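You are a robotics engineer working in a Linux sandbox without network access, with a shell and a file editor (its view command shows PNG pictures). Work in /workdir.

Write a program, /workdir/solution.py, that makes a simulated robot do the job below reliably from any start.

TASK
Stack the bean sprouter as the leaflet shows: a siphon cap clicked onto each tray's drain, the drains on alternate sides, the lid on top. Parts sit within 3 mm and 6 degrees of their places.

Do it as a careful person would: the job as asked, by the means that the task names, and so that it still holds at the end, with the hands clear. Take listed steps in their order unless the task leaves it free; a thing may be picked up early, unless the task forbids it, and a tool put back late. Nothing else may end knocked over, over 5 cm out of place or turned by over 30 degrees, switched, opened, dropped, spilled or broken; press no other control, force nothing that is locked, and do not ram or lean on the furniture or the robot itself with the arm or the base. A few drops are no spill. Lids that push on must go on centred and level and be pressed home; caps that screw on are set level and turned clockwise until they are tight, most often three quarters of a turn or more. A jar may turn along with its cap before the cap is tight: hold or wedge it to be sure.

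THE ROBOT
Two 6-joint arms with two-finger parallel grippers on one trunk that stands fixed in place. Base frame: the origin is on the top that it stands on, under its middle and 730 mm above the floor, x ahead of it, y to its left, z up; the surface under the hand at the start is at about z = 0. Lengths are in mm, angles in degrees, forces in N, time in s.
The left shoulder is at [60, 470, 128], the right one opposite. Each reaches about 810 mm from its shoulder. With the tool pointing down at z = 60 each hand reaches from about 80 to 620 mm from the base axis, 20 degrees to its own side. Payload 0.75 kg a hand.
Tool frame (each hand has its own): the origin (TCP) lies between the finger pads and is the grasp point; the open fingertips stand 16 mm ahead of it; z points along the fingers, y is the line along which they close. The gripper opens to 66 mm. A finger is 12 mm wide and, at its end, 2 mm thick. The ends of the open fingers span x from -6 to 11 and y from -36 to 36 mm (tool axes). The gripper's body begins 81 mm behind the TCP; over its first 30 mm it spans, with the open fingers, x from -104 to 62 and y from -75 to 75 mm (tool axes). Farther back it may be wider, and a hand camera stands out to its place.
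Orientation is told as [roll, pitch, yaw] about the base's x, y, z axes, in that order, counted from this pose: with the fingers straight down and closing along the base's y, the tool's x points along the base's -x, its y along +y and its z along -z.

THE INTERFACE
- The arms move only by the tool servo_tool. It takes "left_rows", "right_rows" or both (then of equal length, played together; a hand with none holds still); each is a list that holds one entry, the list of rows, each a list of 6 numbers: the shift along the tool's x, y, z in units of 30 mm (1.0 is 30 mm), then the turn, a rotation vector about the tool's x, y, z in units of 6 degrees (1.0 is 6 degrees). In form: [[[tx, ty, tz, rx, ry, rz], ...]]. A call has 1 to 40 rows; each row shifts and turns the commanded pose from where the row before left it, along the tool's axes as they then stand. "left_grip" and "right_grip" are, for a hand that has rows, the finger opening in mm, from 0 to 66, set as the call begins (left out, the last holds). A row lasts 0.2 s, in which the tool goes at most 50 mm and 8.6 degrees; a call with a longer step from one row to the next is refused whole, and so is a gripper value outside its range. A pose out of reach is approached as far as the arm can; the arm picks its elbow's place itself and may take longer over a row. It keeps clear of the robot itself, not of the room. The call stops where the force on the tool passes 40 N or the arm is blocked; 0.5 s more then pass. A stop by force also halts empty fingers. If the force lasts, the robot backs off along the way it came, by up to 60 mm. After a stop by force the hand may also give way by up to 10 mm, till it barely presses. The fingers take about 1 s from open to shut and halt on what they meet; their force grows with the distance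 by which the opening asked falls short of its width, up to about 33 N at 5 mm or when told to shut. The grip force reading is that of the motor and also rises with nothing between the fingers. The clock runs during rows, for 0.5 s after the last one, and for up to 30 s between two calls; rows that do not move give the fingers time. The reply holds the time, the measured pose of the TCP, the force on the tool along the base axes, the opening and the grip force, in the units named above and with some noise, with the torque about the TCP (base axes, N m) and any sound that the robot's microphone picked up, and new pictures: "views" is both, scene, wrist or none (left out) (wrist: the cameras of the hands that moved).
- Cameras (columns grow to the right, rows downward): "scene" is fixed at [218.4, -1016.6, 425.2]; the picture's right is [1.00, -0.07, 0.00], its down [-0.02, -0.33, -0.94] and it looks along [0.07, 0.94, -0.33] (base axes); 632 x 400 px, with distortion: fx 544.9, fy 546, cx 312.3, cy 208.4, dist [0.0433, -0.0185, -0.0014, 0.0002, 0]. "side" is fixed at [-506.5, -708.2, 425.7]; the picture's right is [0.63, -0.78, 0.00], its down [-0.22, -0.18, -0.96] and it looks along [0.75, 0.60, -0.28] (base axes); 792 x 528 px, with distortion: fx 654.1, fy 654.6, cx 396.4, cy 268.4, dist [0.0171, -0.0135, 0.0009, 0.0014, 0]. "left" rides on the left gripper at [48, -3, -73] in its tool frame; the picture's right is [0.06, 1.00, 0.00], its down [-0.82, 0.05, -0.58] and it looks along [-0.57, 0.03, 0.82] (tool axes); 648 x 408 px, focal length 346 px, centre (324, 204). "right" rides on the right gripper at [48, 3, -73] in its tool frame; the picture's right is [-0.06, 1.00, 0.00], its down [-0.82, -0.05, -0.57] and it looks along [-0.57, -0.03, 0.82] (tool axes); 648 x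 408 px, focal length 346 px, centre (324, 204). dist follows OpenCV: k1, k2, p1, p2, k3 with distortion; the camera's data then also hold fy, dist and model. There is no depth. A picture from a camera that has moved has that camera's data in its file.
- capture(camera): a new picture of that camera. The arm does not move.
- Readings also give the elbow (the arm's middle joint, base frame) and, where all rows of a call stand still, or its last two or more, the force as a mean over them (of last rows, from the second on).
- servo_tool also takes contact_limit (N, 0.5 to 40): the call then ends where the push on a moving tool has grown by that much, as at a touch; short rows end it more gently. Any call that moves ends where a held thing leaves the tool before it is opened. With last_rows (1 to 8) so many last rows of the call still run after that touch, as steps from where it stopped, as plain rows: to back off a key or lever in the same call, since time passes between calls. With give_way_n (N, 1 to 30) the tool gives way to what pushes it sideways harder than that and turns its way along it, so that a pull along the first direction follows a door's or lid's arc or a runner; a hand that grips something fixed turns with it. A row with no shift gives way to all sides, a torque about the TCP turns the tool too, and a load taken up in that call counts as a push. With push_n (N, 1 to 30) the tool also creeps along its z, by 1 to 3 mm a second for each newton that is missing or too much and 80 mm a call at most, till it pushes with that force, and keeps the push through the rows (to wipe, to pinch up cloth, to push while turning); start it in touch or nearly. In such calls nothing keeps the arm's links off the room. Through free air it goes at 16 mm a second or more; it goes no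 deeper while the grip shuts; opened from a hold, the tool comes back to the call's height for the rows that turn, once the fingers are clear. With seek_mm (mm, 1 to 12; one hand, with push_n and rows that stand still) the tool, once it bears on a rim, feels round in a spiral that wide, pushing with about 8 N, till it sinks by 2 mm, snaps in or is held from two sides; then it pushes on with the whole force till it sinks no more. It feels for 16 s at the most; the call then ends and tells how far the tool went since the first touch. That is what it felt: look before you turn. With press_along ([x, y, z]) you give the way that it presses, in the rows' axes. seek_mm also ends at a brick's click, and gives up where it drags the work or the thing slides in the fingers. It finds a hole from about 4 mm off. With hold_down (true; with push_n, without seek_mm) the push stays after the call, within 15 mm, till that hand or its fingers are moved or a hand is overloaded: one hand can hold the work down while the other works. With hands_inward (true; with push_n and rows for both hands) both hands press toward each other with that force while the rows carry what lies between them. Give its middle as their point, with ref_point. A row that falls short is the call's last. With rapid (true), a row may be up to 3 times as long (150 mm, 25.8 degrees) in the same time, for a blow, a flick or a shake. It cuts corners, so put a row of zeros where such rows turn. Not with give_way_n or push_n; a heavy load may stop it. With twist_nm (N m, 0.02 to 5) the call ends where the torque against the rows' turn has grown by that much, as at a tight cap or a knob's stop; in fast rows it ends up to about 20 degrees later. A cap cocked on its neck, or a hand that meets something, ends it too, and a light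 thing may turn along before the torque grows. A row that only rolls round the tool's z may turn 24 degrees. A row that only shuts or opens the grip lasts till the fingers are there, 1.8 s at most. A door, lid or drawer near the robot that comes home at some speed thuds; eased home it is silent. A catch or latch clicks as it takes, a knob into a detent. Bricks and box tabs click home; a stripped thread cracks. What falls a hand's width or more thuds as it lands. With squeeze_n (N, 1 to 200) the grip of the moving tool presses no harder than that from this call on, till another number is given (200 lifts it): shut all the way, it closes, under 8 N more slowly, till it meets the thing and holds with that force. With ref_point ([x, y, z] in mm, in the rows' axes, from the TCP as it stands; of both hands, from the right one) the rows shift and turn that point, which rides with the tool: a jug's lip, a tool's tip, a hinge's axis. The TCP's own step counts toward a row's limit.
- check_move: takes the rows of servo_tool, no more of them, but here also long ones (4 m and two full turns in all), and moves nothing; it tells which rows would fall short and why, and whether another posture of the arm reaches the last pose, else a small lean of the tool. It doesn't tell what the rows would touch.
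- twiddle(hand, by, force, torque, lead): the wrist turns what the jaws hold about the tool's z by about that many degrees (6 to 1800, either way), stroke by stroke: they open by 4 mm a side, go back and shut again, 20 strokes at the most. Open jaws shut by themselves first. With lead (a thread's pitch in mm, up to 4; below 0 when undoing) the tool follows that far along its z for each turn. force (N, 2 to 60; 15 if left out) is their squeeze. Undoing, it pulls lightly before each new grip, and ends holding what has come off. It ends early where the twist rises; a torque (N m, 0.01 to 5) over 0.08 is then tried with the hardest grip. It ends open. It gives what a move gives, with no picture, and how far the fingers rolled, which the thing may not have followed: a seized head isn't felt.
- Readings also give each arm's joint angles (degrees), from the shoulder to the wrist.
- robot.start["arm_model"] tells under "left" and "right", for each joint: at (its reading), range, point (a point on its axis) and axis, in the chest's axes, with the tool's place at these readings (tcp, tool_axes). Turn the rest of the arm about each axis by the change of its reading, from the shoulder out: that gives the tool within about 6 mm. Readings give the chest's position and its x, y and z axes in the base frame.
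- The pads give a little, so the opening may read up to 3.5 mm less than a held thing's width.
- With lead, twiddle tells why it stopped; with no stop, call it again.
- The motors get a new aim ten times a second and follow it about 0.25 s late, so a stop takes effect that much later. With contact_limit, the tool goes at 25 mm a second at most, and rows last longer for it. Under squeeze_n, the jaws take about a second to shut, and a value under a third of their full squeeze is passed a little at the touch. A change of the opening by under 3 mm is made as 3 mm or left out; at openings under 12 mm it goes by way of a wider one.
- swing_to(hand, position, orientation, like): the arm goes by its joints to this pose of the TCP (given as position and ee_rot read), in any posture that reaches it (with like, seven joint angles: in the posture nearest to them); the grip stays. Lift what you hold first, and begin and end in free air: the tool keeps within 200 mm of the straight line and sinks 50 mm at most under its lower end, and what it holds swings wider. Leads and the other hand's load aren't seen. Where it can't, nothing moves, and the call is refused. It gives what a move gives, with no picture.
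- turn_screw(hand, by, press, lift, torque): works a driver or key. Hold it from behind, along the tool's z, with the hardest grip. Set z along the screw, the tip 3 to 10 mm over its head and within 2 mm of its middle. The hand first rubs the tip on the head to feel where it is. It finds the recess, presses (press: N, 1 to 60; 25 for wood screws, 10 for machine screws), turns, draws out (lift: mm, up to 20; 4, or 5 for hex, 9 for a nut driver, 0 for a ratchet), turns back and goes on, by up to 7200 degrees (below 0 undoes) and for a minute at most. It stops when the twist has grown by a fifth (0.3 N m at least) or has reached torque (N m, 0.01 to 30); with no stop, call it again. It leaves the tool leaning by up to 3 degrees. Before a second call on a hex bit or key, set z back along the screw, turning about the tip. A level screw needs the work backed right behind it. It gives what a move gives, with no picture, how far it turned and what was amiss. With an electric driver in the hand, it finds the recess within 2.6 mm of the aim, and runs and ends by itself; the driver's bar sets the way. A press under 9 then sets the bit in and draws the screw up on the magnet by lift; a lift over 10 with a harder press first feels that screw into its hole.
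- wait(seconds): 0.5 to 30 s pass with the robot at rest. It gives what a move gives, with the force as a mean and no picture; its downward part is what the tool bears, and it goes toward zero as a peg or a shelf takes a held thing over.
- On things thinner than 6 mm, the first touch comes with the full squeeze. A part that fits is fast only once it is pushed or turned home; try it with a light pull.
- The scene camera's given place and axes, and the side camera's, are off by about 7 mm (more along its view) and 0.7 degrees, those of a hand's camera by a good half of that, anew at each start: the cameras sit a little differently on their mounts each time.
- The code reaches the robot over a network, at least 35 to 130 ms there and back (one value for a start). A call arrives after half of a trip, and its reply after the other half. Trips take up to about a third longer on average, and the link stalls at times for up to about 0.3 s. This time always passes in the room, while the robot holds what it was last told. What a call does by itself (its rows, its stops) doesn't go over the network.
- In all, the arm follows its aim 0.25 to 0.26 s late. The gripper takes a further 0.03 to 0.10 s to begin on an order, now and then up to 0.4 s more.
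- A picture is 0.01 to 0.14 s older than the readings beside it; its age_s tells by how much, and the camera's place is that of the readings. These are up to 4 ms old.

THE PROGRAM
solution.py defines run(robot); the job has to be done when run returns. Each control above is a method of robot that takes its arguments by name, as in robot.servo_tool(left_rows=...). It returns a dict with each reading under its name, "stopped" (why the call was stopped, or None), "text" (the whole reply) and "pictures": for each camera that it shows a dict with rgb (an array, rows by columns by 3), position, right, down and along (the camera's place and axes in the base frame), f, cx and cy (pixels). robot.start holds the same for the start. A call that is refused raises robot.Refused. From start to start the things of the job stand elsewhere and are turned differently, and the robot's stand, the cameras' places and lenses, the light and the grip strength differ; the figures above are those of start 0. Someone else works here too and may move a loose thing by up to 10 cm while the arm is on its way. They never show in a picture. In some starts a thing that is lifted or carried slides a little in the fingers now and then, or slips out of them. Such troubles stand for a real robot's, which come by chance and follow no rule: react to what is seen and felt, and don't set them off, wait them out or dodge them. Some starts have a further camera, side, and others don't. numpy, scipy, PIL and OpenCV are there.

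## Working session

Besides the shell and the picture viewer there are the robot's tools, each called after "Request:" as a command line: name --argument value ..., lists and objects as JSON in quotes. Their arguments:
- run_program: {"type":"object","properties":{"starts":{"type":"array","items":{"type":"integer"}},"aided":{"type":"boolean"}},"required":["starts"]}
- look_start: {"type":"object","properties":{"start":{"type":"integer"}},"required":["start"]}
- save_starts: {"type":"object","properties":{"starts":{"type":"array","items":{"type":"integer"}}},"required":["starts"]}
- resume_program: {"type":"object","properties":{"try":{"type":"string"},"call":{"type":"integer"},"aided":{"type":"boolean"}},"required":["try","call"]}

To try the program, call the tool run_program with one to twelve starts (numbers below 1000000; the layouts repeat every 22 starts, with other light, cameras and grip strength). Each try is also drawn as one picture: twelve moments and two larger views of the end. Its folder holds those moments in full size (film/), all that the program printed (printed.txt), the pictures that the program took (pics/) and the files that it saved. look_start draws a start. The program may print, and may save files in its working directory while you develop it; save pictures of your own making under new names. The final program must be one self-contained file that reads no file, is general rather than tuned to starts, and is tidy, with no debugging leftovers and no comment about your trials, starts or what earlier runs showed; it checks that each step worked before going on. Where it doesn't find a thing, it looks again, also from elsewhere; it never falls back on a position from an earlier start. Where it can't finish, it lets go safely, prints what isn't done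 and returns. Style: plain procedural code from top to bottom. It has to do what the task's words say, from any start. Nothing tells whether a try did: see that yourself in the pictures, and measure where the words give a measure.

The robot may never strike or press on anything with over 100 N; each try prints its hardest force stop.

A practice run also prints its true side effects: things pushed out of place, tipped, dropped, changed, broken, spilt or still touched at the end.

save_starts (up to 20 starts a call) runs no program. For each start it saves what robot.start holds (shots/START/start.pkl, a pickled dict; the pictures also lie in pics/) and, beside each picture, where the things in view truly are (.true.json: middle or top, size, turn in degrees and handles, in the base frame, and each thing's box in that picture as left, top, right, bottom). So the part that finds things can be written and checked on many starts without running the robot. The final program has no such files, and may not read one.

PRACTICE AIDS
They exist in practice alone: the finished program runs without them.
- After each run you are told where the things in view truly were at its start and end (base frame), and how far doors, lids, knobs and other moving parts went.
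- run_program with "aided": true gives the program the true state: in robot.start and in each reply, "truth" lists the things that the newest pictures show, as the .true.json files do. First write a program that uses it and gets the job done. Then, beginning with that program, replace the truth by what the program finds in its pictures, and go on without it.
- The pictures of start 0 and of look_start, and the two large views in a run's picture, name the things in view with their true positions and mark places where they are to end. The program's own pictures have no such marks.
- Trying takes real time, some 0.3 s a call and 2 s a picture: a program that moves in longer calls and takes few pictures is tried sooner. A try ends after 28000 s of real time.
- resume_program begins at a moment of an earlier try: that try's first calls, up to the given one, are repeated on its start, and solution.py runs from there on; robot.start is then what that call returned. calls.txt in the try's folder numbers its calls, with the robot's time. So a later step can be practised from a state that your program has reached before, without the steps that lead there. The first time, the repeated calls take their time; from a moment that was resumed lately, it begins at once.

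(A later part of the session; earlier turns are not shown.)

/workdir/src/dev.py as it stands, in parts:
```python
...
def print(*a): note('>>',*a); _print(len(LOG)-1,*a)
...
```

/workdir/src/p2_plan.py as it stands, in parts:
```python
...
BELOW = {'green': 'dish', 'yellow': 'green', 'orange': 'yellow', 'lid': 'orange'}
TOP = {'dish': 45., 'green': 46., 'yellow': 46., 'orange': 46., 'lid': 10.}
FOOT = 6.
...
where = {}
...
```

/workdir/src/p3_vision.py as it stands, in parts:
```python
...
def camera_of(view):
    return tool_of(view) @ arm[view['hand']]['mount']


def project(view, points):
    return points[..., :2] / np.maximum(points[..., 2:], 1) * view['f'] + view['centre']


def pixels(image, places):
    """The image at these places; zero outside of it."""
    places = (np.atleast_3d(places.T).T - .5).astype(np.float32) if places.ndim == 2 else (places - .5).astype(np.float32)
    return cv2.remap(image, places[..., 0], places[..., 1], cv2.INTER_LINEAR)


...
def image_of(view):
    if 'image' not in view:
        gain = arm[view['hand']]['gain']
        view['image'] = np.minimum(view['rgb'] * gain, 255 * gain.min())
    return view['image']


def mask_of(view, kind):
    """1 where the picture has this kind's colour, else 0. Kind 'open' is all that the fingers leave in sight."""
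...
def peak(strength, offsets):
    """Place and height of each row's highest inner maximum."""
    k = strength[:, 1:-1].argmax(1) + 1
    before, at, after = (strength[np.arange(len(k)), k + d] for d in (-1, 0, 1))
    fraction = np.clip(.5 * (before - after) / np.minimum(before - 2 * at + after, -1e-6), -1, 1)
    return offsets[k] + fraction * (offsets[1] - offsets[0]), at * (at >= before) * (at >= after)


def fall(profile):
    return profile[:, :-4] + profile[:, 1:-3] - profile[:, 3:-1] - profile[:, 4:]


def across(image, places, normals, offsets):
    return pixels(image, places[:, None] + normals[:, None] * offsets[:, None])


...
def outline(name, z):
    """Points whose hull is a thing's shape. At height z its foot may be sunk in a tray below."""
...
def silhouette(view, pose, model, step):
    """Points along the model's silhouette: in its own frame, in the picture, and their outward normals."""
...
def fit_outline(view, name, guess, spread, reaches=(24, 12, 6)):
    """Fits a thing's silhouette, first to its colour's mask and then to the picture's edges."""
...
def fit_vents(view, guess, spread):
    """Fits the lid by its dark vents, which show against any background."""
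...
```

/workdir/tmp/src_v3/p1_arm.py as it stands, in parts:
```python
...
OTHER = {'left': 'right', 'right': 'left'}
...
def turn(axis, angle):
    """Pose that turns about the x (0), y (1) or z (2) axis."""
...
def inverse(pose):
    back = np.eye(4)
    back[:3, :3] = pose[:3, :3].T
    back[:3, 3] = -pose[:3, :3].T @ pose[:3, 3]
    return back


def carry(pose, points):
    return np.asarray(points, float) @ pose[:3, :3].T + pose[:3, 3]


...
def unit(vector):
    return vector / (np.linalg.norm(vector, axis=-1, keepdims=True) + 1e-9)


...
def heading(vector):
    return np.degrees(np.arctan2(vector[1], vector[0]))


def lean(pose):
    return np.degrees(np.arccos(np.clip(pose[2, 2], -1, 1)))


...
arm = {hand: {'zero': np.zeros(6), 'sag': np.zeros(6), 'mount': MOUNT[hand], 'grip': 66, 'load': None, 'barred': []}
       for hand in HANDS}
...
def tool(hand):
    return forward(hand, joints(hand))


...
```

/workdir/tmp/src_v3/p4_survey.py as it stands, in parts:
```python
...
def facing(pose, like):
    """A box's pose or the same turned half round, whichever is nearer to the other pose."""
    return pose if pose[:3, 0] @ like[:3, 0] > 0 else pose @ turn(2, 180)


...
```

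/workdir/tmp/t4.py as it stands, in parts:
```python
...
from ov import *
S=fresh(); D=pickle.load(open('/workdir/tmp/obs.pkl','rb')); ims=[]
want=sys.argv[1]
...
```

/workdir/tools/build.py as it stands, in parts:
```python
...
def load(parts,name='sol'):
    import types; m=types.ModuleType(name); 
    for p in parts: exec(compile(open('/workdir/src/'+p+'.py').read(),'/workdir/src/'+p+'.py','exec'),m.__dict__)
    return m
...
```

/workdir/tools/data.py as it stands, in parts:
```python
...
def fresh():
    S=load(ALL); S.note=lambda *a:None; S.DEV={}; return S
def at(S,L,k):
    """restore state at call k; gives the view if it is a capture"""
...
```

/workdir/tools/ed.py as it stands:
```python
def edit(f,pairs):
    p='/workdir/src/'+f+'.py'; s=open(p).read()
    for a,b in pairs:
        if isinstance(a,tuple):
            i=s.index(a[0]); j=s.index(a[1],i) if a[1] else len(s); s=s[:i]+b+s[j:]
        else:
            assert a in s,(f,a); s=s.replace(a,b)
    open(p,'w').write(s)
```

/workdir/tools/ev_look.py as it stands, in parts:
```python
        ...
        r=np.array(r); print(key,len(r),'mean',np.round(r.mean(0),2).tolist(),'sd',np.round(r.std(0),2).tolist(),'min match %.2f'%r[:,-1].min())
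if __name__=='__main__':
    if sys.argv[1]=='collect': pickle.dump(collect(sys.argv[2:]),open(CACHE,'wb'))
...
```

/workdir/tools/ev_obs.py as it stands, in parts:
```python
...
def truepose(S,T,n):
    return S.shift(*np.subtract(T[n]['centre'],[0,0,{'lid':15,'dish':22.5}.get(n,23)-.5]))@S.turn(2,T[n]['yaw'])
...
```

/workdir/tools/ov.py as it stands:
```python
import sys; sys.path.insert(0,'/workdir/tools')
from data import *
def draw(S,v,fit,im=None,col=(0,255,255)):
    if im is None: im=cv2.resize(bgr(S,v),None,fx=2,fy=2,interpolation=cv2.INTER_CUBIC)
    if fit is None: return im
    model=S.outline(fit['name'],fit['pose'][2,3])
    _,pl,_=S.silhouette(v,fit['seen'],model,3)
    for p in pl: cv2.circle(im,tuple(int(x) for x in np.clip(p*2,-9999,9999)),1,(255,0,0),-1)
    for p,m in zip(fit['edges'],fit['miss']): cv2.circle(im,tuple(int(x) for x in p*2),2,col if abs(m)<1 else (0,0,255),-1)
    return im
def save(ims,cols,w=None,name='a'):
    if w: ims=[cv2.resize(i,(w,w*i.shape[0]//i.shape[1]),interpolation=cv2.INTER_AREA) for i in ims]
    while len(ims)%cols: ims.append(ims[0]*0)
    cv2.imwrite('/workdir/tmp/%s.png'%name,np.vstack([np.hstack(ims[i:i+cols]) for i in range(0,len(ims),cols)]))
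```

View /workdir/tmp/a.png

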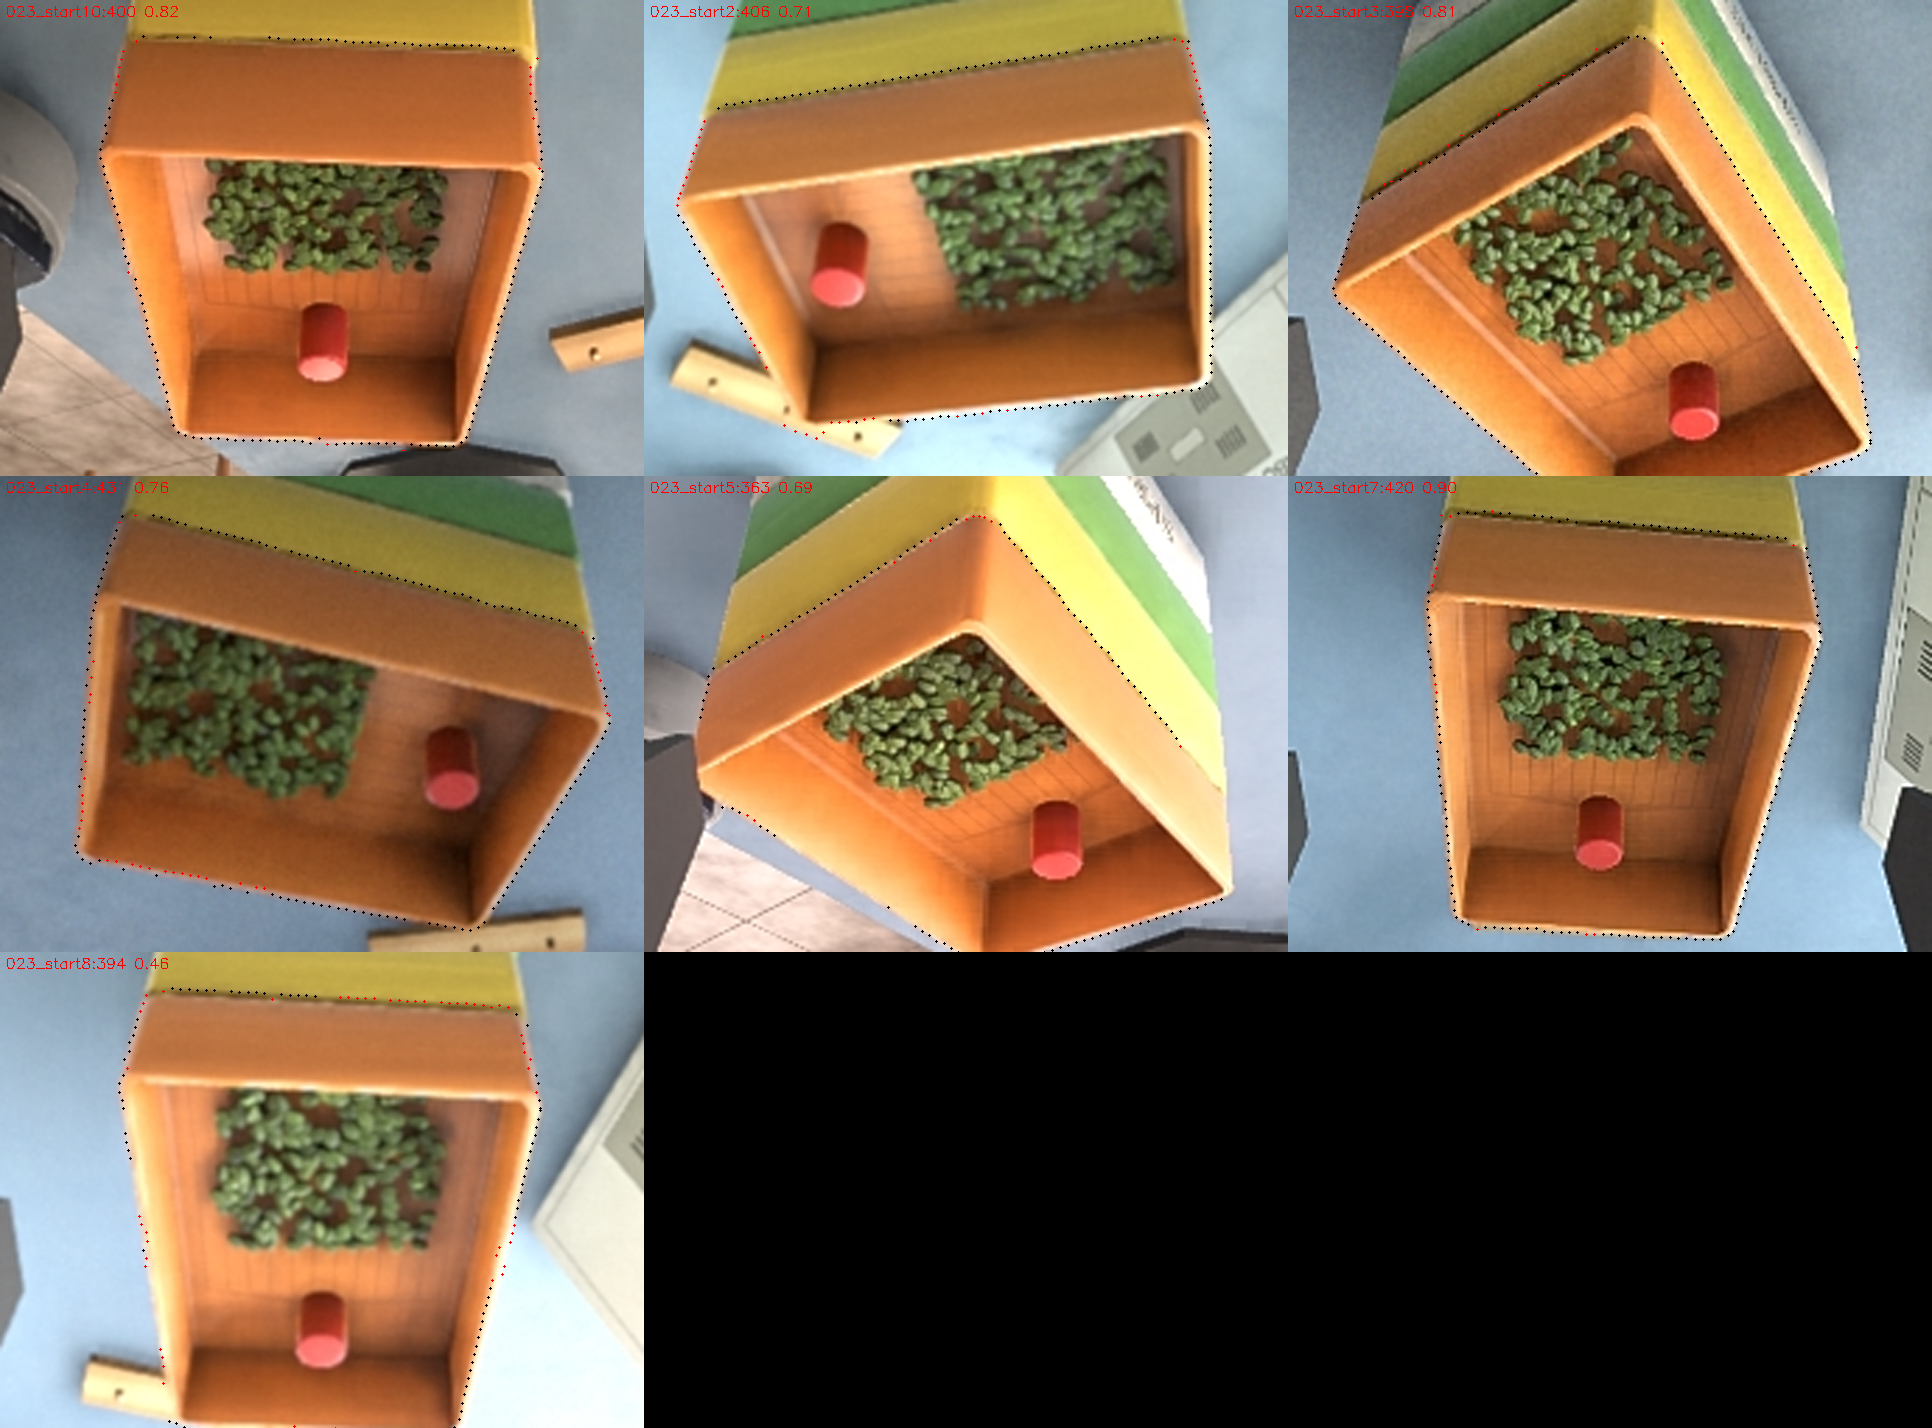

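```bash
cd /workdir; export OMP_NUM_THREADS=1; cat > tmp/t5.py <<'E'
import sys; sys.path.insert(0,'/workdir/tools')
from ov import *
S=fresh(); D=pickle.load(open('/workdir/tmp/obs.pkl','rb')); R={}
off=np.arange(-7,7.1,.5); strips={}
for run,k,L,T in D:
    kind,name=L[1]['tag'].split()
    if kind!='ref': continue
    n=S.BELOW[name]; v=at(S,L,1); f=S.fit_outline(v,n,S.where[n],(8,8,3,.15,.15,5))
    pts,pl,nr=S.silhouette(v,f['seen'],S.outline(n,f['pose'][2,3]),2)
    eye=S.inverse(f['seen'])[:3,3]
    free=S.pixels(S.mask_of(v,'open'),pl)[0]>.9
    prof=S.across(S.image_of(v),pl,nr,off)
    for cls,m in (('far',(pts[:,2]>42)&(nr[:,1]>.7)),('side',(pts[:,2]>42)&(nr[:,1]<.5)),('corner',(pts[:,2]>10)&(pts[:,2]<40)),('low',pts[:,2]<7)):
        for sgn in ((1,-1) if cls in('side','corner') else (0,)):
            mm=m&free&((nr[:,0]*sgn>0)|(sgn==0))
            strips.setdefault((n,cls),[]).append(np.median(prof[mm],0) if mm.sum()>3 else np.zeros((len(off),3)))
H=16*22; rows=[]
for n in ('dish','green','yellow','orange'):
    row=[]
    for cls in ('far','side','corner','low'):
        a=np.array(strips[n,cls]).clip(0,255).astype(np.uint8)[...,::-1]
        a=cv2.resize(a,(len(off)*14,260),interpolation=cv2.INTER_NEAREST); c=len(off)*7
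        a[::4,c]=0; a[::8,c-28]=0; a[::8,c+28]=0
        cv2.putText(a,n+' '+cls,(3,14),0,.5,(255,255,255),1); row.append(np.pad(a,((3,3),(3,3),(0,0))))
    rows.append(np.hstack(row))
cv2.imwrite('/workdir/tmp/a.png',np.vstack(rows))
E
python3 tmp/t5.py
```

```text
(no output)
```

View /workdir/tmp/a.png

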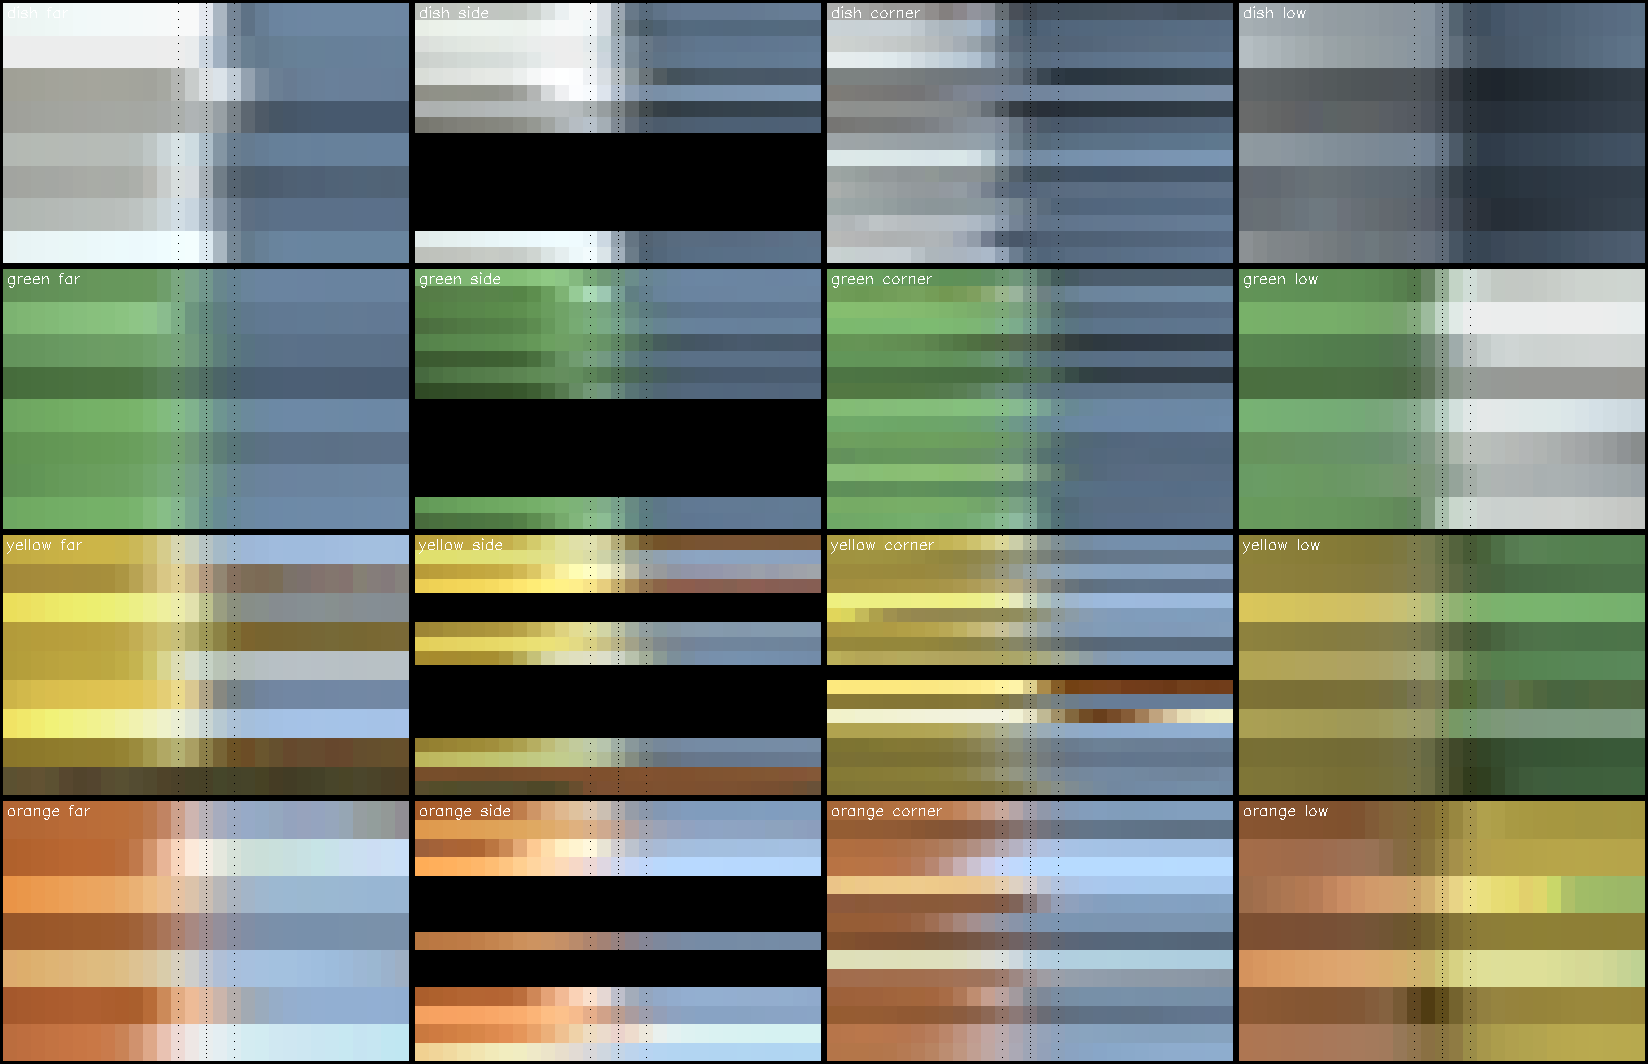

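```bash
cd /workdir; export OMP_NUM_THREADS=1; cat > tools/tune_obs.py <<'E'
import sys; sys.path.insert(0,'/workdir/tools')
from ov import *
from ev_obs import truepose
def load_views(S):
    out=[]
    for run,k,L,T in pickle.load(open('/workdir/tmp/obs.pkl','rb')):
        v=at(S,L,1); kind,name=L[1]['tag'].split(); hand=S.OTHER[v['hand']]
        guess=S.where[S.BELOW[name]] if kind=='ref' else S.where[name] if kind=='after' else S.tool(hand)@S.arm[hand]['held']
        out.append(dict(run=run,k=k,v=v,kind=kind,name=name,T=T,guess=guess,where=dict(S.where),arm={h:dict(S.arm[h]) for h in S.HANDS}))
    return out
def errors(S,D,only=None):
    res={}
    for d in D:
        name,kind,v,T=d['name'],d['kind'],d['v'],d['T']; below=S.BELOW[name]
        if only and name not in only: continue
        S.where.clear(); S.where.update(d['where'])
        for h in S.HANDS: S.arm[h].update(d['arm'][h])
        if kind=='ref':
            ref=S.fit_outline(v,below,d['guess'],getattr(S,'REF',(8,8,3,.15,.15,5))); reft=truepose(S,T,below)
            if ref and ref['match']<.42 and d['k']==301: ref=None
            if ref: res.setdefault('ref '+below,[]).append([0,0,ref['pose'][2,3]-d['guess'][2,3].round(-1)+(below!='dish'),0,ref['match']])
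            continue
        if not ref: continue
        fit=S.fit_lid(v,d['guess'],(6,6,6,3,3,3)) if name=='lid' and hasattr(S,'fit_lid') else S.fit_vents(v,d['guess'],(6,6,6,3,3,3)) if name=='lid' else S.fit_outline(v,name,d['guess'],(6,6,6,3,3,3),(40,24,12,6))
        if not fit: res.setdefault(name,[]).append([9,9,9,9,0]); continue
        rt=S.facing(reft,ref['pose']); pt=S.facing(truepose(S,T,name),fit['pose'])
        err=(S.inverse(ref['pose'])@fit['pose'])[:3,3]-(S.inverse(rt)@pt)[:3,3]
        look=S.turn(2,S.heading(ref['pose'][:3,3]-S.camera_of(v)[:3,3]))[:3,:3]; err=(ref['pose'][:3,:3]@err)@look
        res.setdefault(name,[]).append(np.r_[err,S.lean(S.inverse(ref['pose'])@fit['pose'])-T[name]['tilt'],fit['match']])
    return {k:np.array(r) for k,r in res.items()}
def show(res,label=''):
    print(label,' | '.join('%s %s±%s m%.2f'%(k,np.round(r.mean(0)[[0,2]],1).tolist(),np.round(r.std(0)[[0,2]],1).tolist(),r[:,4].mean()) if ' ' not in k else '%s z%.1f±%.1f m%.2f'%(k[4:5],r[:,2].mean(),r[:,2].std(),r[:,4].mean()) for k,r in res.items()).replace(', ',','))
E
cat > tmp/t6.py <<'E'
import sys; sys.path.insert(0,'/workdir/tools')
from tune_obs import *
S=fresh(); D=load_views(S); show(errors(S,D),'now')
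ring=S.ring; orig=S.outline
def mk(corner,dtop,foot,half=0):
    def outline(name,z):
        if name!='dish': return orig(name,z)
        top=45+dtop
        return np.vstack([ring(74.6+half,54.6+half,corner-.6,top),ring(75.2+half,55.2+half,corner,top-.6),ring(75.2+half,55.2+half,corner,foot+.6),ring(74.6+half,54.6+half,corner-.6,foot),ring(71,51,.5,0,2)])
    return outline
for c in (5,8,11):
  for dt,ft in ((-.7,6),(-.7,3),(-.7,0),(0,6),(0,3)):
    S.outline=mk(c,dt,ft); show(errors(S,D,['green']),(c,dt,ft))
E
python3 tmp/t6.py
```

```text
now d z1.5±1.2 m0.80 | green [2.4,0.1]±[0.7,0.8] m0.89 | g z0.2±1.2 m0.96 | yellow [0.1,0.4]±[0.6,0.4] m0.89 | y z-0.5±1.0 m0.92 | orange [-0.2,0.3]±[1.6,1.1] m0.72 | o z0.3±0.6 m0.74 | lid [1.7,-1.3]±[1.8,1.5] m0.70
(5, -0.7, 6) d z1.5±1.2 m0.80 | green [2.4,0.1]±[0.7,0.8] m0.89
(5, -0.7, 3) d z0.5±1.1 m0.91 | green [0.2,1.1]±[0.8,0.4] m0.89
(5, -0.7, 0) d z-0.2±0.7 m0.83 | green [-1.7,1.7]±[0.7,0.5] m0.89
(5, 0, 6) d z0.6±1.1 m0.86 | green [1.8,1.0]±[0.7,0.6] m0.89
(5, 0, 3) d z-0.4±1.0 m0.91 | green [-0.2,1.9]±[0.7,0.4] m0.89
(8, -0.7, 6) d z1.9±1.2 m0.89 | green [2.8,-0.4]±[0.8,0.7] m0.89
(8, -0.7, 3) d z1.0±1.0 m0.88 | green [0.8,0.5]±[0.8,0.5] m0.89
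(8, -0.7, 0) d z-0.3±0.8 m0.75 | green [-1.8,1.9]±[0.7,0.5] m0.89
(8, 0, 6) d z1.2±1.2 m0.89 | green [2.4,0.4]±[0.8,0.6] m0.89
(8, 0, 3) d z0.0±1.0 m0.85 | green [0.3,1.5]±[0.8,0.5] m0.89
(11, -0.7, 6) d z2.9±1.4 m0.84 | green [3.7,-1.3]±[1.0,0.8] m0.89
(11, -0.7, 3) d z1.0±1.1 m0.78 | green [0.7,0.6]±[0.9,0.6] m0.89
(11, -0.7, 0) d z-0.3±0.8 m0.70 | green [-1.9,1.9]±[0.7,0.5] m0.89
(11, 0, 6) d z1.8±1.4 m0.80 | green [3.1,-0.3]±[1.0,0.8] m0.89
(11, 0, 3) d z-0.1±1.0 m0.77 | green [0.1,1.7]±[0.8,0.5] m0.89
```

```bash
cd /workdir; export OMP_NUM_THREADS=1; cp -r src tmp/src_v4; python3 - <<'E'
import sys; sys.path.insert(0,'tools')
from ed import edit
edit('p3_vision',[(("    top, corner = (TOP[name], 1)","def silhouette"),
"""    top, corner = (TOP[name], 1) if name == 'lid' else (TOP[name] - .7, 5)
    foot = 3 if name == 'dish' else FOOT
    sunk = np.clip(TOP[BELOW[name]] + where[BELOW[name]][2, 3] - z, 0, FOOT) if name in BELOW and z > 25 else 0
    return np.vstack([ring(74.6, 54.6, corner - .6, top), ring(75.2, 55.2, corner, top - .6),
                      ring(75.2, 55.2, corner, foot + .6), ring(74.6, 54.6, corner - .6, foot), ring(71, 51, .5, sunk, 2)])


"""),
("        offset, strength = edge_offsets(view, name, places, normals, points[:, 2] > 30, reach)\n",
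"""        inner = project(view, carry(pose, np.clip(points, [-72, -52, -99], [72, 52, 99])))
        rims = ((places - inner) * normals).sum(1) * (points[:, 2] > 42)
        offset, strength = edge_offsets(view, name, places, normals, rims, reach)
"""),
("def edge_offsets(view, name, places, normals, on_rim, reach):","def edge_offsets(view, name, places, normals, rims, reach):"),
("gleams = on_rim &","gleams = (rims > 0) &")])
E
cat > tmp/t6.py <<'E'
import sys; sys.path.insert(0,'/workdir/tools')
from tune_obs import *
S=fresh(); D=load_views(S); show(errors(S,D),'now')
def mk(P):
  def edge_offsets(view, name, places, normals, rims, reach):
    offsets = np.arange(-reach - 5, reach + 3.1, .5)
    profile = S.across(S.image_of(view), places, normals, offsets)
    darkening, offsets = S.fall(330 * (profile / 255) ** 2.2 @ S.LUMA), offsets[2:-2]
    offset, strength = S.peak(np.abs(darkening[:, 6:-2]), offsets[6:-2])
    if name in ('dish', 'lid'):
        return offset, strength
    tint = profile[:,4:] - (profile[:,4:] @ S.LUMA)[..., None]
    tint = (tint * S.unit(tint[:, :3].mean(1) - tint[:, -3:].mean(1))[:, None]).sum(2)
    rough, contrast = S.peak(2 * S.fall(tint)[:, 2:-2], offsets[6:-2])
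    sharp = (strength > 30) & (np.abs(offset - rough) < 1.2)
    gleam, shine = S.peak(np.maximum(darkening, 0) * (np.abs(offsets - rough[:, None] - .9) < 2.7), offsets)
    shine=shine*(np.abs(gleam - rough - .9) < 2.1)
    c=rough+P['c']-P['k']*rims
    rise, light = S.peak(np.maximum(-darkening, 0) * (np.abs(offsets - c[:, None]) < 2.6), offsets)
    light=light*(np.abs(rise-c)<2)*P['wl']
    base=np.where(sharp,offset,rough+.25)
    w0=P['w0']
    rim=(shine**2*(gleam+P['g'])+light**2*(rise+P['a']*rims+P['b'])+w0**2*(rough+P['r']))/(shine**2+light**2+w0**2)
    base=base+P['corner']*(rims<=0)*(np.abs(normals[:,0])>.75)
    return np.where(rims>0,rim,base), np.max([contrast, sharp * strength, (rims>0) * shine], 0)
  return edge_offsets
P0=dict(c=.6,k=.8,wl=1,w0=20,g=0,a=1,b=0,r=.4,corner=0)
for ch in ({},{'wl':0},{'a':.8},{'a':.6,'b':.5},{'a':.6,'b':1},{'corner':.5},{'wl':.5},{'w0':50},{'g':-.3}):
    S.edge_offsets=mk({**P0,**ch}); show(errors(S,D),ch)
E
python3 tmp/t6.py
```

```text
now d z0.5±1.1 m0.91 | green [0.2,1.1]±[0.8,0.4] m0.89 | g z0.2±1.2 m0.96 | yellow [0.1,0.4]±[0.6,0.4] m0.89 | y z-0.5±0.9 m0.92 | orange [-0.2,0.3]±[1.6,1.1] m0.72 | o z0.3±0.6 m0.73 | lid [1.6,-1.3]±[1.7,1.5] m0.70
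{} d z0.5±1.1 m0.91 | green [-0.2,1.5]±[0.9,0.6] m0.88 | g z0.6±1.4 m0.95 | yellow [0.2,0.2]±[0.6,0.4] m0.89 | y z-0.5±0.9 m0.92 | orange [-0.4,0.7]±[1.6,1.2] m0.73 | o z0.5±0.7 m0.78 | lid [2.0,-1.5]±[2.0,1.7] m0.70
{'wl': 0} d z0.5±1.1 m0.91 | green [0.1,1.2]±[0.8,0.4] m0.91 | g z0.3±1.2 m0.96 | yellow [0.2,0.4]±[0.6,0.4] m0.89 | y z-0.5±0.9 m0.92 | orange [-0.2,0.5]±[1.5,0.9] m0.76 | o z0.3±0.6 m0.78 | lid [1.7,-1.3]±[1.8,1.5] m0.70
{'a': 0.8} d z0.5±1.1 m0.91 | green [0.0,1.2]±[0.8,0.5] m0.90 | g z0.2±1.2 m0.97 | yellow [0.0,0.5]±[0.7,0.4] m0.89 | y z-0.7±0.9 m0.92 | orange [-0.6,0.8]±[1.5,1.1] m0.75 | o z-0.3±0.4 m0.81 | lid [1.4,-0.7]±[1.9,1.5] m0.70
{'a': 0.6, 'b': 0.5} d z0.5±1.1 m0.91 | green [0.1,1.2]±[0.9,0.5] m0.90 | g z0.2±1.2 m0.97 | yellow [0.1,0.5]±[0.7,0.4] m0.89 | y z-0.7±0.9 m0.93 | orange [-0.4,0.7]±[1.5,1.0] m0.75 | o z-0.2±0.4 m0.82 | lid [1.5,-0.8]±[1.8,1.4] m0.70
{'a': 0.6, 'b': 1} d z0.5±1.1 m0.91 | green [-0.0,1.5]±[0.9,0.6] m0.89 | g z0.5±1.3 m0.96 | yellow [0.2,0.2]±[0.6,0.4] m0.89 | y z-0.5±0.9 m0.92 | orange [-0.5,0.9]±[1.7,1.1] m0.74 | o z0.5±0.6 m0.80 | lid [1.9,-1.5]±[1.9,1.5] m0.70
{'corner': 0.5} d z0.5±1.1 m0.91 | green [-0.5,1.7]±[0.8,0.6] m0.89 | g z0.8±1.3 m0.93 | yellow [0.1,0.2]±[0.7,0.4] m0.88 | y z-0.3±0.8 m0.90 | orange [-0.6,0.7]±[1.4,1.1] m0.73 | o z0.6±0.5 m0.79 | lid [2.2,-1.6]±[1.8,1.6] m0.70
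{'wl': 0.5} d z0.5±1.1 m0.91 | green [-0.0,1.4]±[0.8,0.5] m0.90 | g z0.4±1.2 m0.96 | yellow [0.2,0.3]±[0.6,0.4] m0.89 | y z-0.5±0.9 m0.92 | orange [-0.6,0.8]±[1.6,1.1] m0.74 | o z0.4±0.7 m0.79 | lid [1.9,-1.4]±[1.9,1.6] m0.70
{'w0': 50} d z0.5±1.1 m0.91 | green [-0.2,1.5]±[0.8,0.6] m0.90 | g z0.7±1.4 m0.97 | yellow [0.3,0.1]±[0.6,0.4] m0.89 | y z-0.5±0.9 m0.92 | orange [-0.6,0.8]±[1.6,1.1] m0.74 | o z0.5±0.7 m0.78 | lid [2.0,-1.5]±[2.0,1.7] m0.70
{'g': -0.3} d z0.5±1.1 m0.91 | green [-0.1,1.3]±[0.8,0.6] m0.88 | g z0.2±1.4 m0.94 | yellow [0.2,0.2]±[0.6,0.4] m0.88 | y z-1.0±0.9 m0.92 | orange [-0.7,1.0]±[1.6,1.1] m0.73 | o z0.2±0.7 m0.79 | lid [1.7,-1.2]±[2.0,1.7] m0.70
```

```bash
cd /workdir; export OMP_NUM_THREADS=1; cat >> tools/tune_obs.py <<'E'
def worst(S,D,name,n=6,cols=3):
    rows=[]; ref=None
    for i,d in enumerate(D):
        if d['name']!=name: continue
        if d['kind']=='ref': ref=d; continue
        r=errors(S,[ref,d]).get(name)
        if r is not None: rows.append((d,r[0],ref))
    last=None
    for d,r,_ in rows:
        print(('\n'+d['run'] if d['run']!=last else ''),d['k'],'%.1f,%.1f,%.1f'%tuple(r[:3]),end=';'); last=d['run']
    print(); ims=[]; seen={}
    for d,r,ref in sorted(rows,key=lambda x:-np.linalg.norm(x[1][:3])):
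        seen[d['run']]=seen.get(d['run'],0)+1
        if seen[d['run']]>1 or len(ims)>=n: continue
        errors(S,[ref,d]); v=d['v']
        f=(S.fit_lid if hasattr(S,'fit_lid') else S.fit_vents)(v,d['guess'],(6,6,6,3,3,3)) if name=='lid' else S.fit_outline(v,name,d['guess'],(6,6,6,3,3,3),(40,24,12,6))
        _,pl,_=S.silhouette(v,f['seen'],S.outline(name,f['pose'][2,3]),3)
        y0=max(int(pl[:,1].min())-12,0); x0=max(int(pl[:,0].mean()-115),0); Z=2.8
        im=cv2.resize(v['rgb'][y0:y0+180,x0:x0+230,::-1],None,fx=Z,fy=Z,interpolation=cv2.INTER_CUBIC)
        for p in pl[::2]: cv2.circle(im,tuple(int(x) for x in (p-[x0,y0])*Z),1,(255,0,0),-1)
        for p,m in zip(f['edges'],f['miss']): cv2.circle(im,tuple(int(x) for x in (p-[x0,y0])*Z),1,(0,0,0) if abs(m)<1 else (0,0,255),-1)
        cv2.putText(im,d['run']+':%d %s'%(d['k'],np.round(r,1)),(5,16),0,.5,(0,0,255),1); ims.append(im)
    save(ims,cols)
E
python3 - <<'E'
import sys; sys.path.insert(0,'/workdir/tools')
from tune_obs import *
S=fresh(); D=load_views(S); worst(S,D,'orange')
E
```

```text
023_start10 281 1.4,-0.6,0.2; 285 2.3,0.3,-0.3; 292 1.7,-0.5,-0.1; 294 -0.1,-0.0,-0.6; 298 0.2,0.4,-0.3; 302 -0.2,0.9,0.3; 305 0.1,0.9,-0.0;
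023_start2 315 1.6,0.4,-0.3; 318 0.6,-0.4,-0.9; 323 0.7,-0.1,-0.9; 325 3.2,-1.3,-1.3; 328 0.9,-1.5,-2.7; 331 0.5,0.4,-1.7;
023_start3 292 1.1,1.1,0.3; 296 -0.1,0.5,0.3; 300 -1.9,-0.5,1.0; 302 -0.5,0.8,0.3; 305 0.2,0.8,0.0; 308 0.1,-0.4,-0.2;
023_start4 333 -0.3,0.5,1.1; 337 -0.4,-0.4,0.6; 343 -0.3,0.0,0.3; 345 0.3,0.7,0.2; 348 -2.4,0.2,0.2; 351 -0.5,0.2,0.7;
023_start5 256 0.4,0.1,-0.8; 260 1.0,0.4,-0.4; 263 -0.3,0.0,-0.4; 265 -4.4,-1.6,2.6; 268 -2.5,-0.8,1.5; 272 -0.8,0.3,0.3; 275 -0.5,0.8,0.6;
023_start7 321 1.2,0.3,1.2; 324 0.3,0.2,1.5; 329 -1.5,1.0,1.6; 331 -0.8,0.5,1.4; 334 -1.0,0.1,1.2; 337 -2.4,-0.2,1.8;
023_start8 287 2.5,-0.0,-0.6; 291 3.3,0.5,-1.2; 293 2.5,0.7,-0.8; 295 -0.8,1.2,0.4; 298 -2.7,0.5,0.4; 301 -2.2,-0.1,0.6;
023_start9 262 -0.4,-1.0,1.4; 265 -1.7,-0.1,2.0; 268 -1.9,-0.5,2.4; 270 -1.0,-0.4,-0.8; 273 -0.6,-0.2,-0.5; 276 -4.2,-1.2,2.4;
```

View /workdir/tmp/a.png

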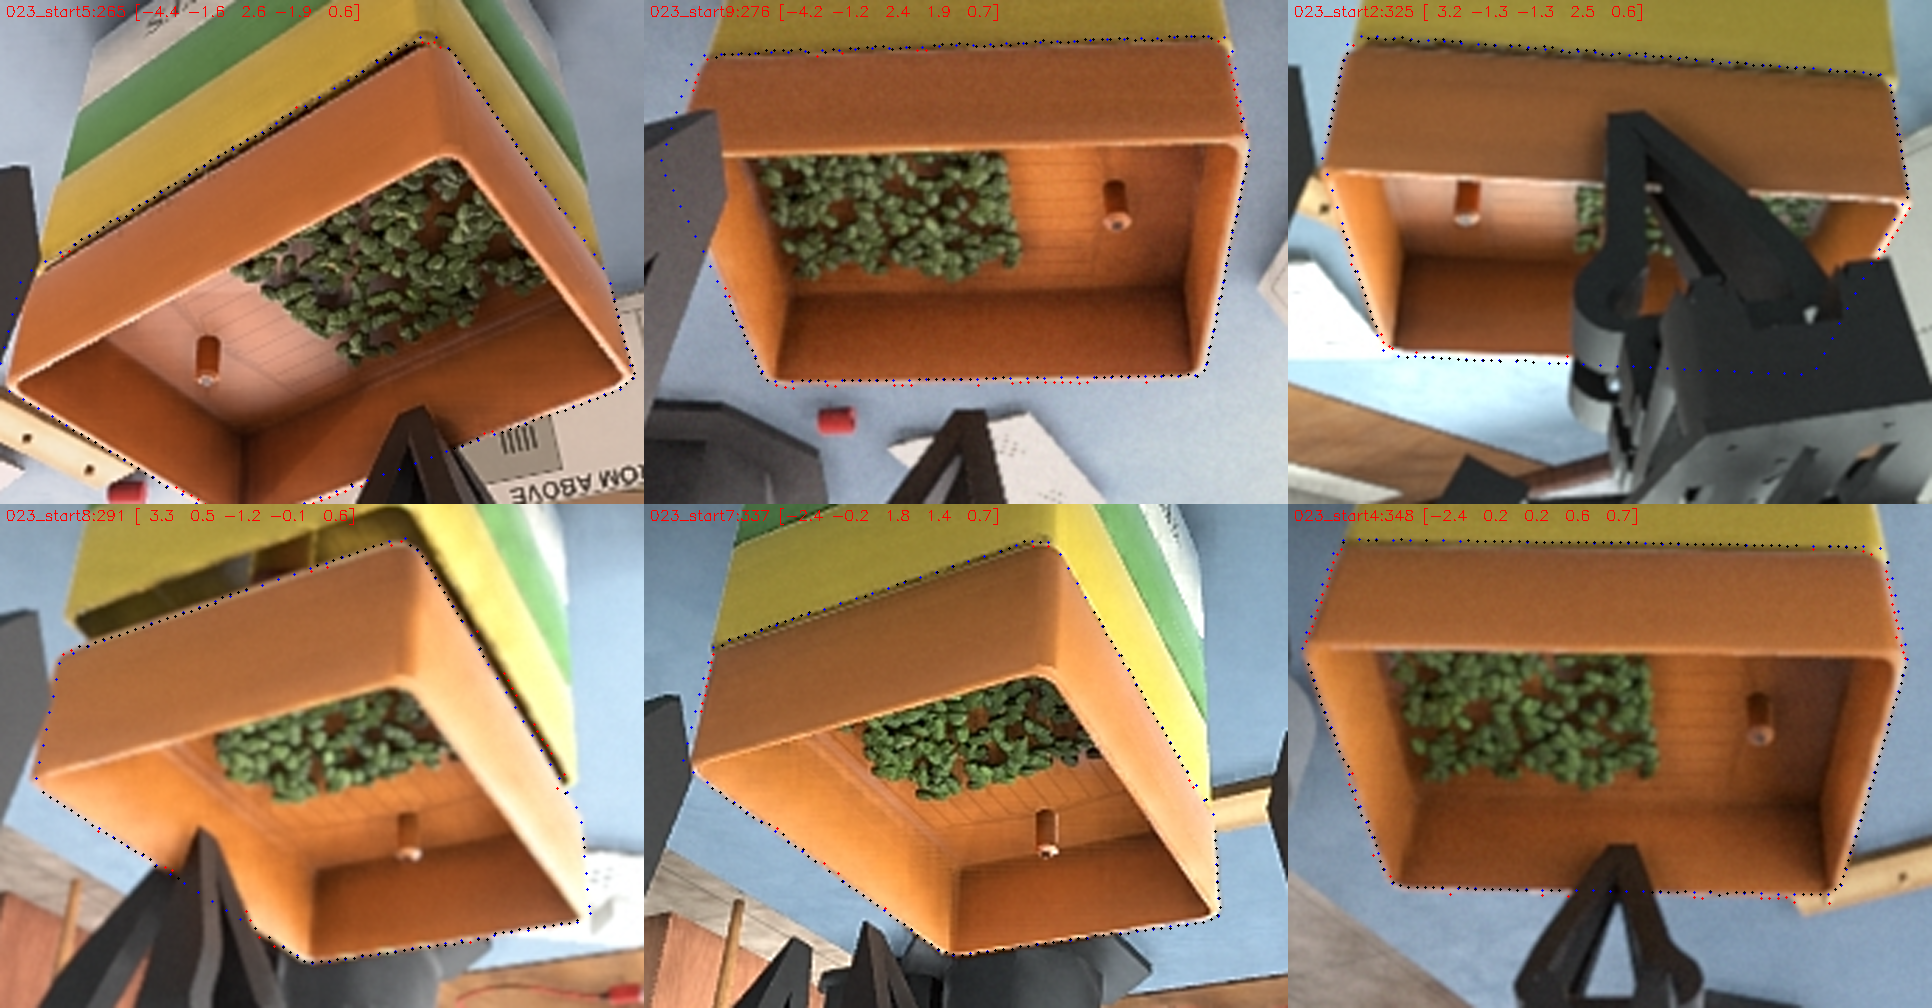

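```bash
cd /workdir; export OMP_NUM_THREADS=1; python3 - <<'E'
import sys; sys.path.insert(0,'tools')
from ed import edit
edit('p3_vision',[("rims = ((places - inner) * normals).sum(1) * (points[:, 2] > 42)","rims = ((places - inner) * normals).sum(1) * (points[:, 2] > 42) - (points[:, 2] < 7)")])
E
cat > tmp/t6.py <<'E'
import sys; sys.path.insert(0,'/workdir/tools')
from tune_obs import *
S=fresh(); D=load_views(S)
def mk(P):
  def edge_offsets(view, name, places, normals, rims, reach):
    offsets = np.arange(-reach - 5, reach + 3.1, .5)
    profile = S.across(S.image_of(view), places, normals, offsets)
    light=330 * (profile / 255) ** 2.2 @ S.LUMA
    darkening, offsets = S.fall(light), offsets[2:-2]
    offset, strength = S.peak(np.abs(darkening[:, 6:-2]), offsets[6:-2])
    if name in ('dish', 'lid'):
        return offset, strength
    tint = profile[:,4:] - (profile[:,4:] @ S.LUMA)[..., None]
    tint = (tint * S.unit(tint[:, :3].mean(1) - tint[:, -3:].mean(1))[:, None]).sum(2)
    rough, contrast = S.peak(2 * S.fall(tint)[:, 2:-2], offsets[6:-2])
    sharp = (strength > 30) & (np.abs(offset - rough) < 1.2)
    gleam, shine = S.peak(np.maximum(darkening, 0) * (np.abs(offsets - rough[:, None] - .9) < 2.7), offsets)
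    shine=shine*(np.abs(gleam - rough - .9) < 2.1)
    c=rough+P['c']-P['k']*rims
    rise, lit = S.peak(np.maximum(-darkening, 0) * (np.abs(offsets - c[:, None]) < 2.6), offsets)
    lit=lit*(np.abs(rise-c)<2)*P['wl']
    base=np.where(sharp,offset,rough+.25)
    w0=P['w0']
    rim=(shine**2*(gleam+P['g'])+lit**2*(rise+P['a']*rims+P['b'])+w0**2*(rough+P['r']))/(shine**2+lit**2+w0**2)
    seam,dark=S.peak(np.maximum(darkening, 0) * (np.abs(offsets - rough[:, None] -P['sc']) < 2.7), offsets)
    dark=dark*(np.abs(seam-rough-P['sc'])<2.1)*P['sw']
    low=(dark**2*(seam+P['s'])+P['s0']**2*((base if P['lb'] else rough)+P['sr']))/(dark**2+P['s0']**2)
    base=base+P['corner']
    return np.select([rims>0,rims<0],[rim,low],base), np.max([contrast, sharp * strength, (rims>0) * shine,(rims<0)*dark], 0)
  return edge_offsets
P0=dict(c=.6,k=.8,wl=0,w0=20,g=0,a=.6,b=.5,r=.4,corner=0,sc=-.7,sw=1,s=0,s0=8,sr=0,lb=1)
if __name__=='__main__':
  for ch in ({},{'lb':0},{'s0':3},{'s0':16},{'s':.3},{'wl':1},{'wl':1,'lb':0,'sr':-.3},{'corner':.4}):
    S.edge_offsets=mk({**P0,**ch}); show(errors(S,D),ch)
E
python3 tmp/t6.py
```

```text
{} d z0.5±1.1 m0.91 | green [0.4,1.2]±[0.8,0.5] m0.89 | g z0.1±1.3 m0.84 | yellow [-0.1,0.5]±[0.7,0.5] m0.90 | y z-0.5±0.9 m0.87 | orange [0.4,0.3]±[1.2,0.8] m0.76 | o z-0.2±0.3 m0.84 | lid [0.4,-0.8]±[1.7,1.4] m0.70
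{'lb': 0} d z0.5±1.1 m0.91 | green [0.5,1.1]±[0.8,0.5] m0.89 | g z-0.0±1.4 m0.85 | yellow [-0.4,0.7]±[0.6,0.5] m0.90 | y z-0.5±0.9 m0.86 | orange [0.5,0.3]±[1.1,0.8] m0.77 | o z-0.3±0.4 m0.85 | lid [0.3,-0.7]±[1.6,1.4] m0.70
{'s0': 3} d z0.5±1.1 m0.91 | green [0.4,1.1]±[0.8,0.6] m0.87 | g z-0.1±1.8 m0.80 | yellow [-0.4,0.7]±[1.3,0.9] m0.90 | y z-0.6±0.9 m0.87 | orange [0.4,0.3]±[1.2,0.8] m0.75 | o z-0.3±0.3 m0.82 | lid [0.2,-0.7]±[1.7,1.4] m0.70
{'s0': 16} d z0.5±1.1 m0.91 | green [0.3,1.2]±[0.7,0.5] m0.91 | g z0.2±1.3 m0.88 | yellow [-0.1,0.4]±[0.5,0.5] m0.90 | y z-0.6±0.9 m0.87 | orange [0.4,0.3]±[1.2,0.8] m0.77 | o z-0.2±0.4 m0.85 | lid [0.6,-0.9]±[1.7,1.4] m0.70
{'s': 0.3} d z0.5±1.1 m0.91 | green [0.2,1.2]±[0.8,0.5] m0.90 | g z0.2±1.3 m0.84 | yellow [-0.4,0.5]±[0.6,0.5] m0.91 | y z-0.4±0.9 m0.86 | orange [0.6,0.2]±[1.2,0.8] m0.75 | o z-0.2±0.4 m0.84 | lid [0.7,-0.9]±[1.6,1.4] m0.70
{'wl': 1} d z0.5±1.1 m0.91 | green [0.4,1.1]±[0.8,0.6] m0.88 | g z0.0±1.3 m0.86 | yellow [-0.2,0.6]±[0.7,0.5] m0.90 | y z-0.7±0.8 m0.87 | orange [-0.0,0.7]±[1.3,1.0] m0.76 | o z-0.8±0.3 m0.85 | lid [0.1,-0.2]±[1.7,1.4] m0.70
{'wl': 1, 'lb': 0, 'sr': -0.3} d z0.5±1.1 m0.91 | green [0.5,1.1]±[1.0,0.7] m0.89 | g z-0.4±1.6 m0.85 | yellow [-1.0,1.0]±[0.7,0.6] m0.90 | y z-0.8±0.8 m0.87 | orange [-0.0,0.7]±[1.3,1.1] m0.76 | o z-1.0±0.3 m0.88 | lid [-0.2,-0.1]±[1.7,1.4] m0.70
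{'corner': 0.4} d z0.5±1.1 m0.91 | green [0.2,1.3]±[0.8,0.6] m0.89 | g z0.2±1.4 m0.83 | yellow [-0.2,0.6]±[0.8,0.6] m0.89 | y z-0.5±0.8 m0.87 | orange [0.2,0.4]±[1.3,0.8] m0.77 | o z-0.2±0.4 m0.83 | lid [0.5,-0.9]±[1.7,1.4] m0.70
```

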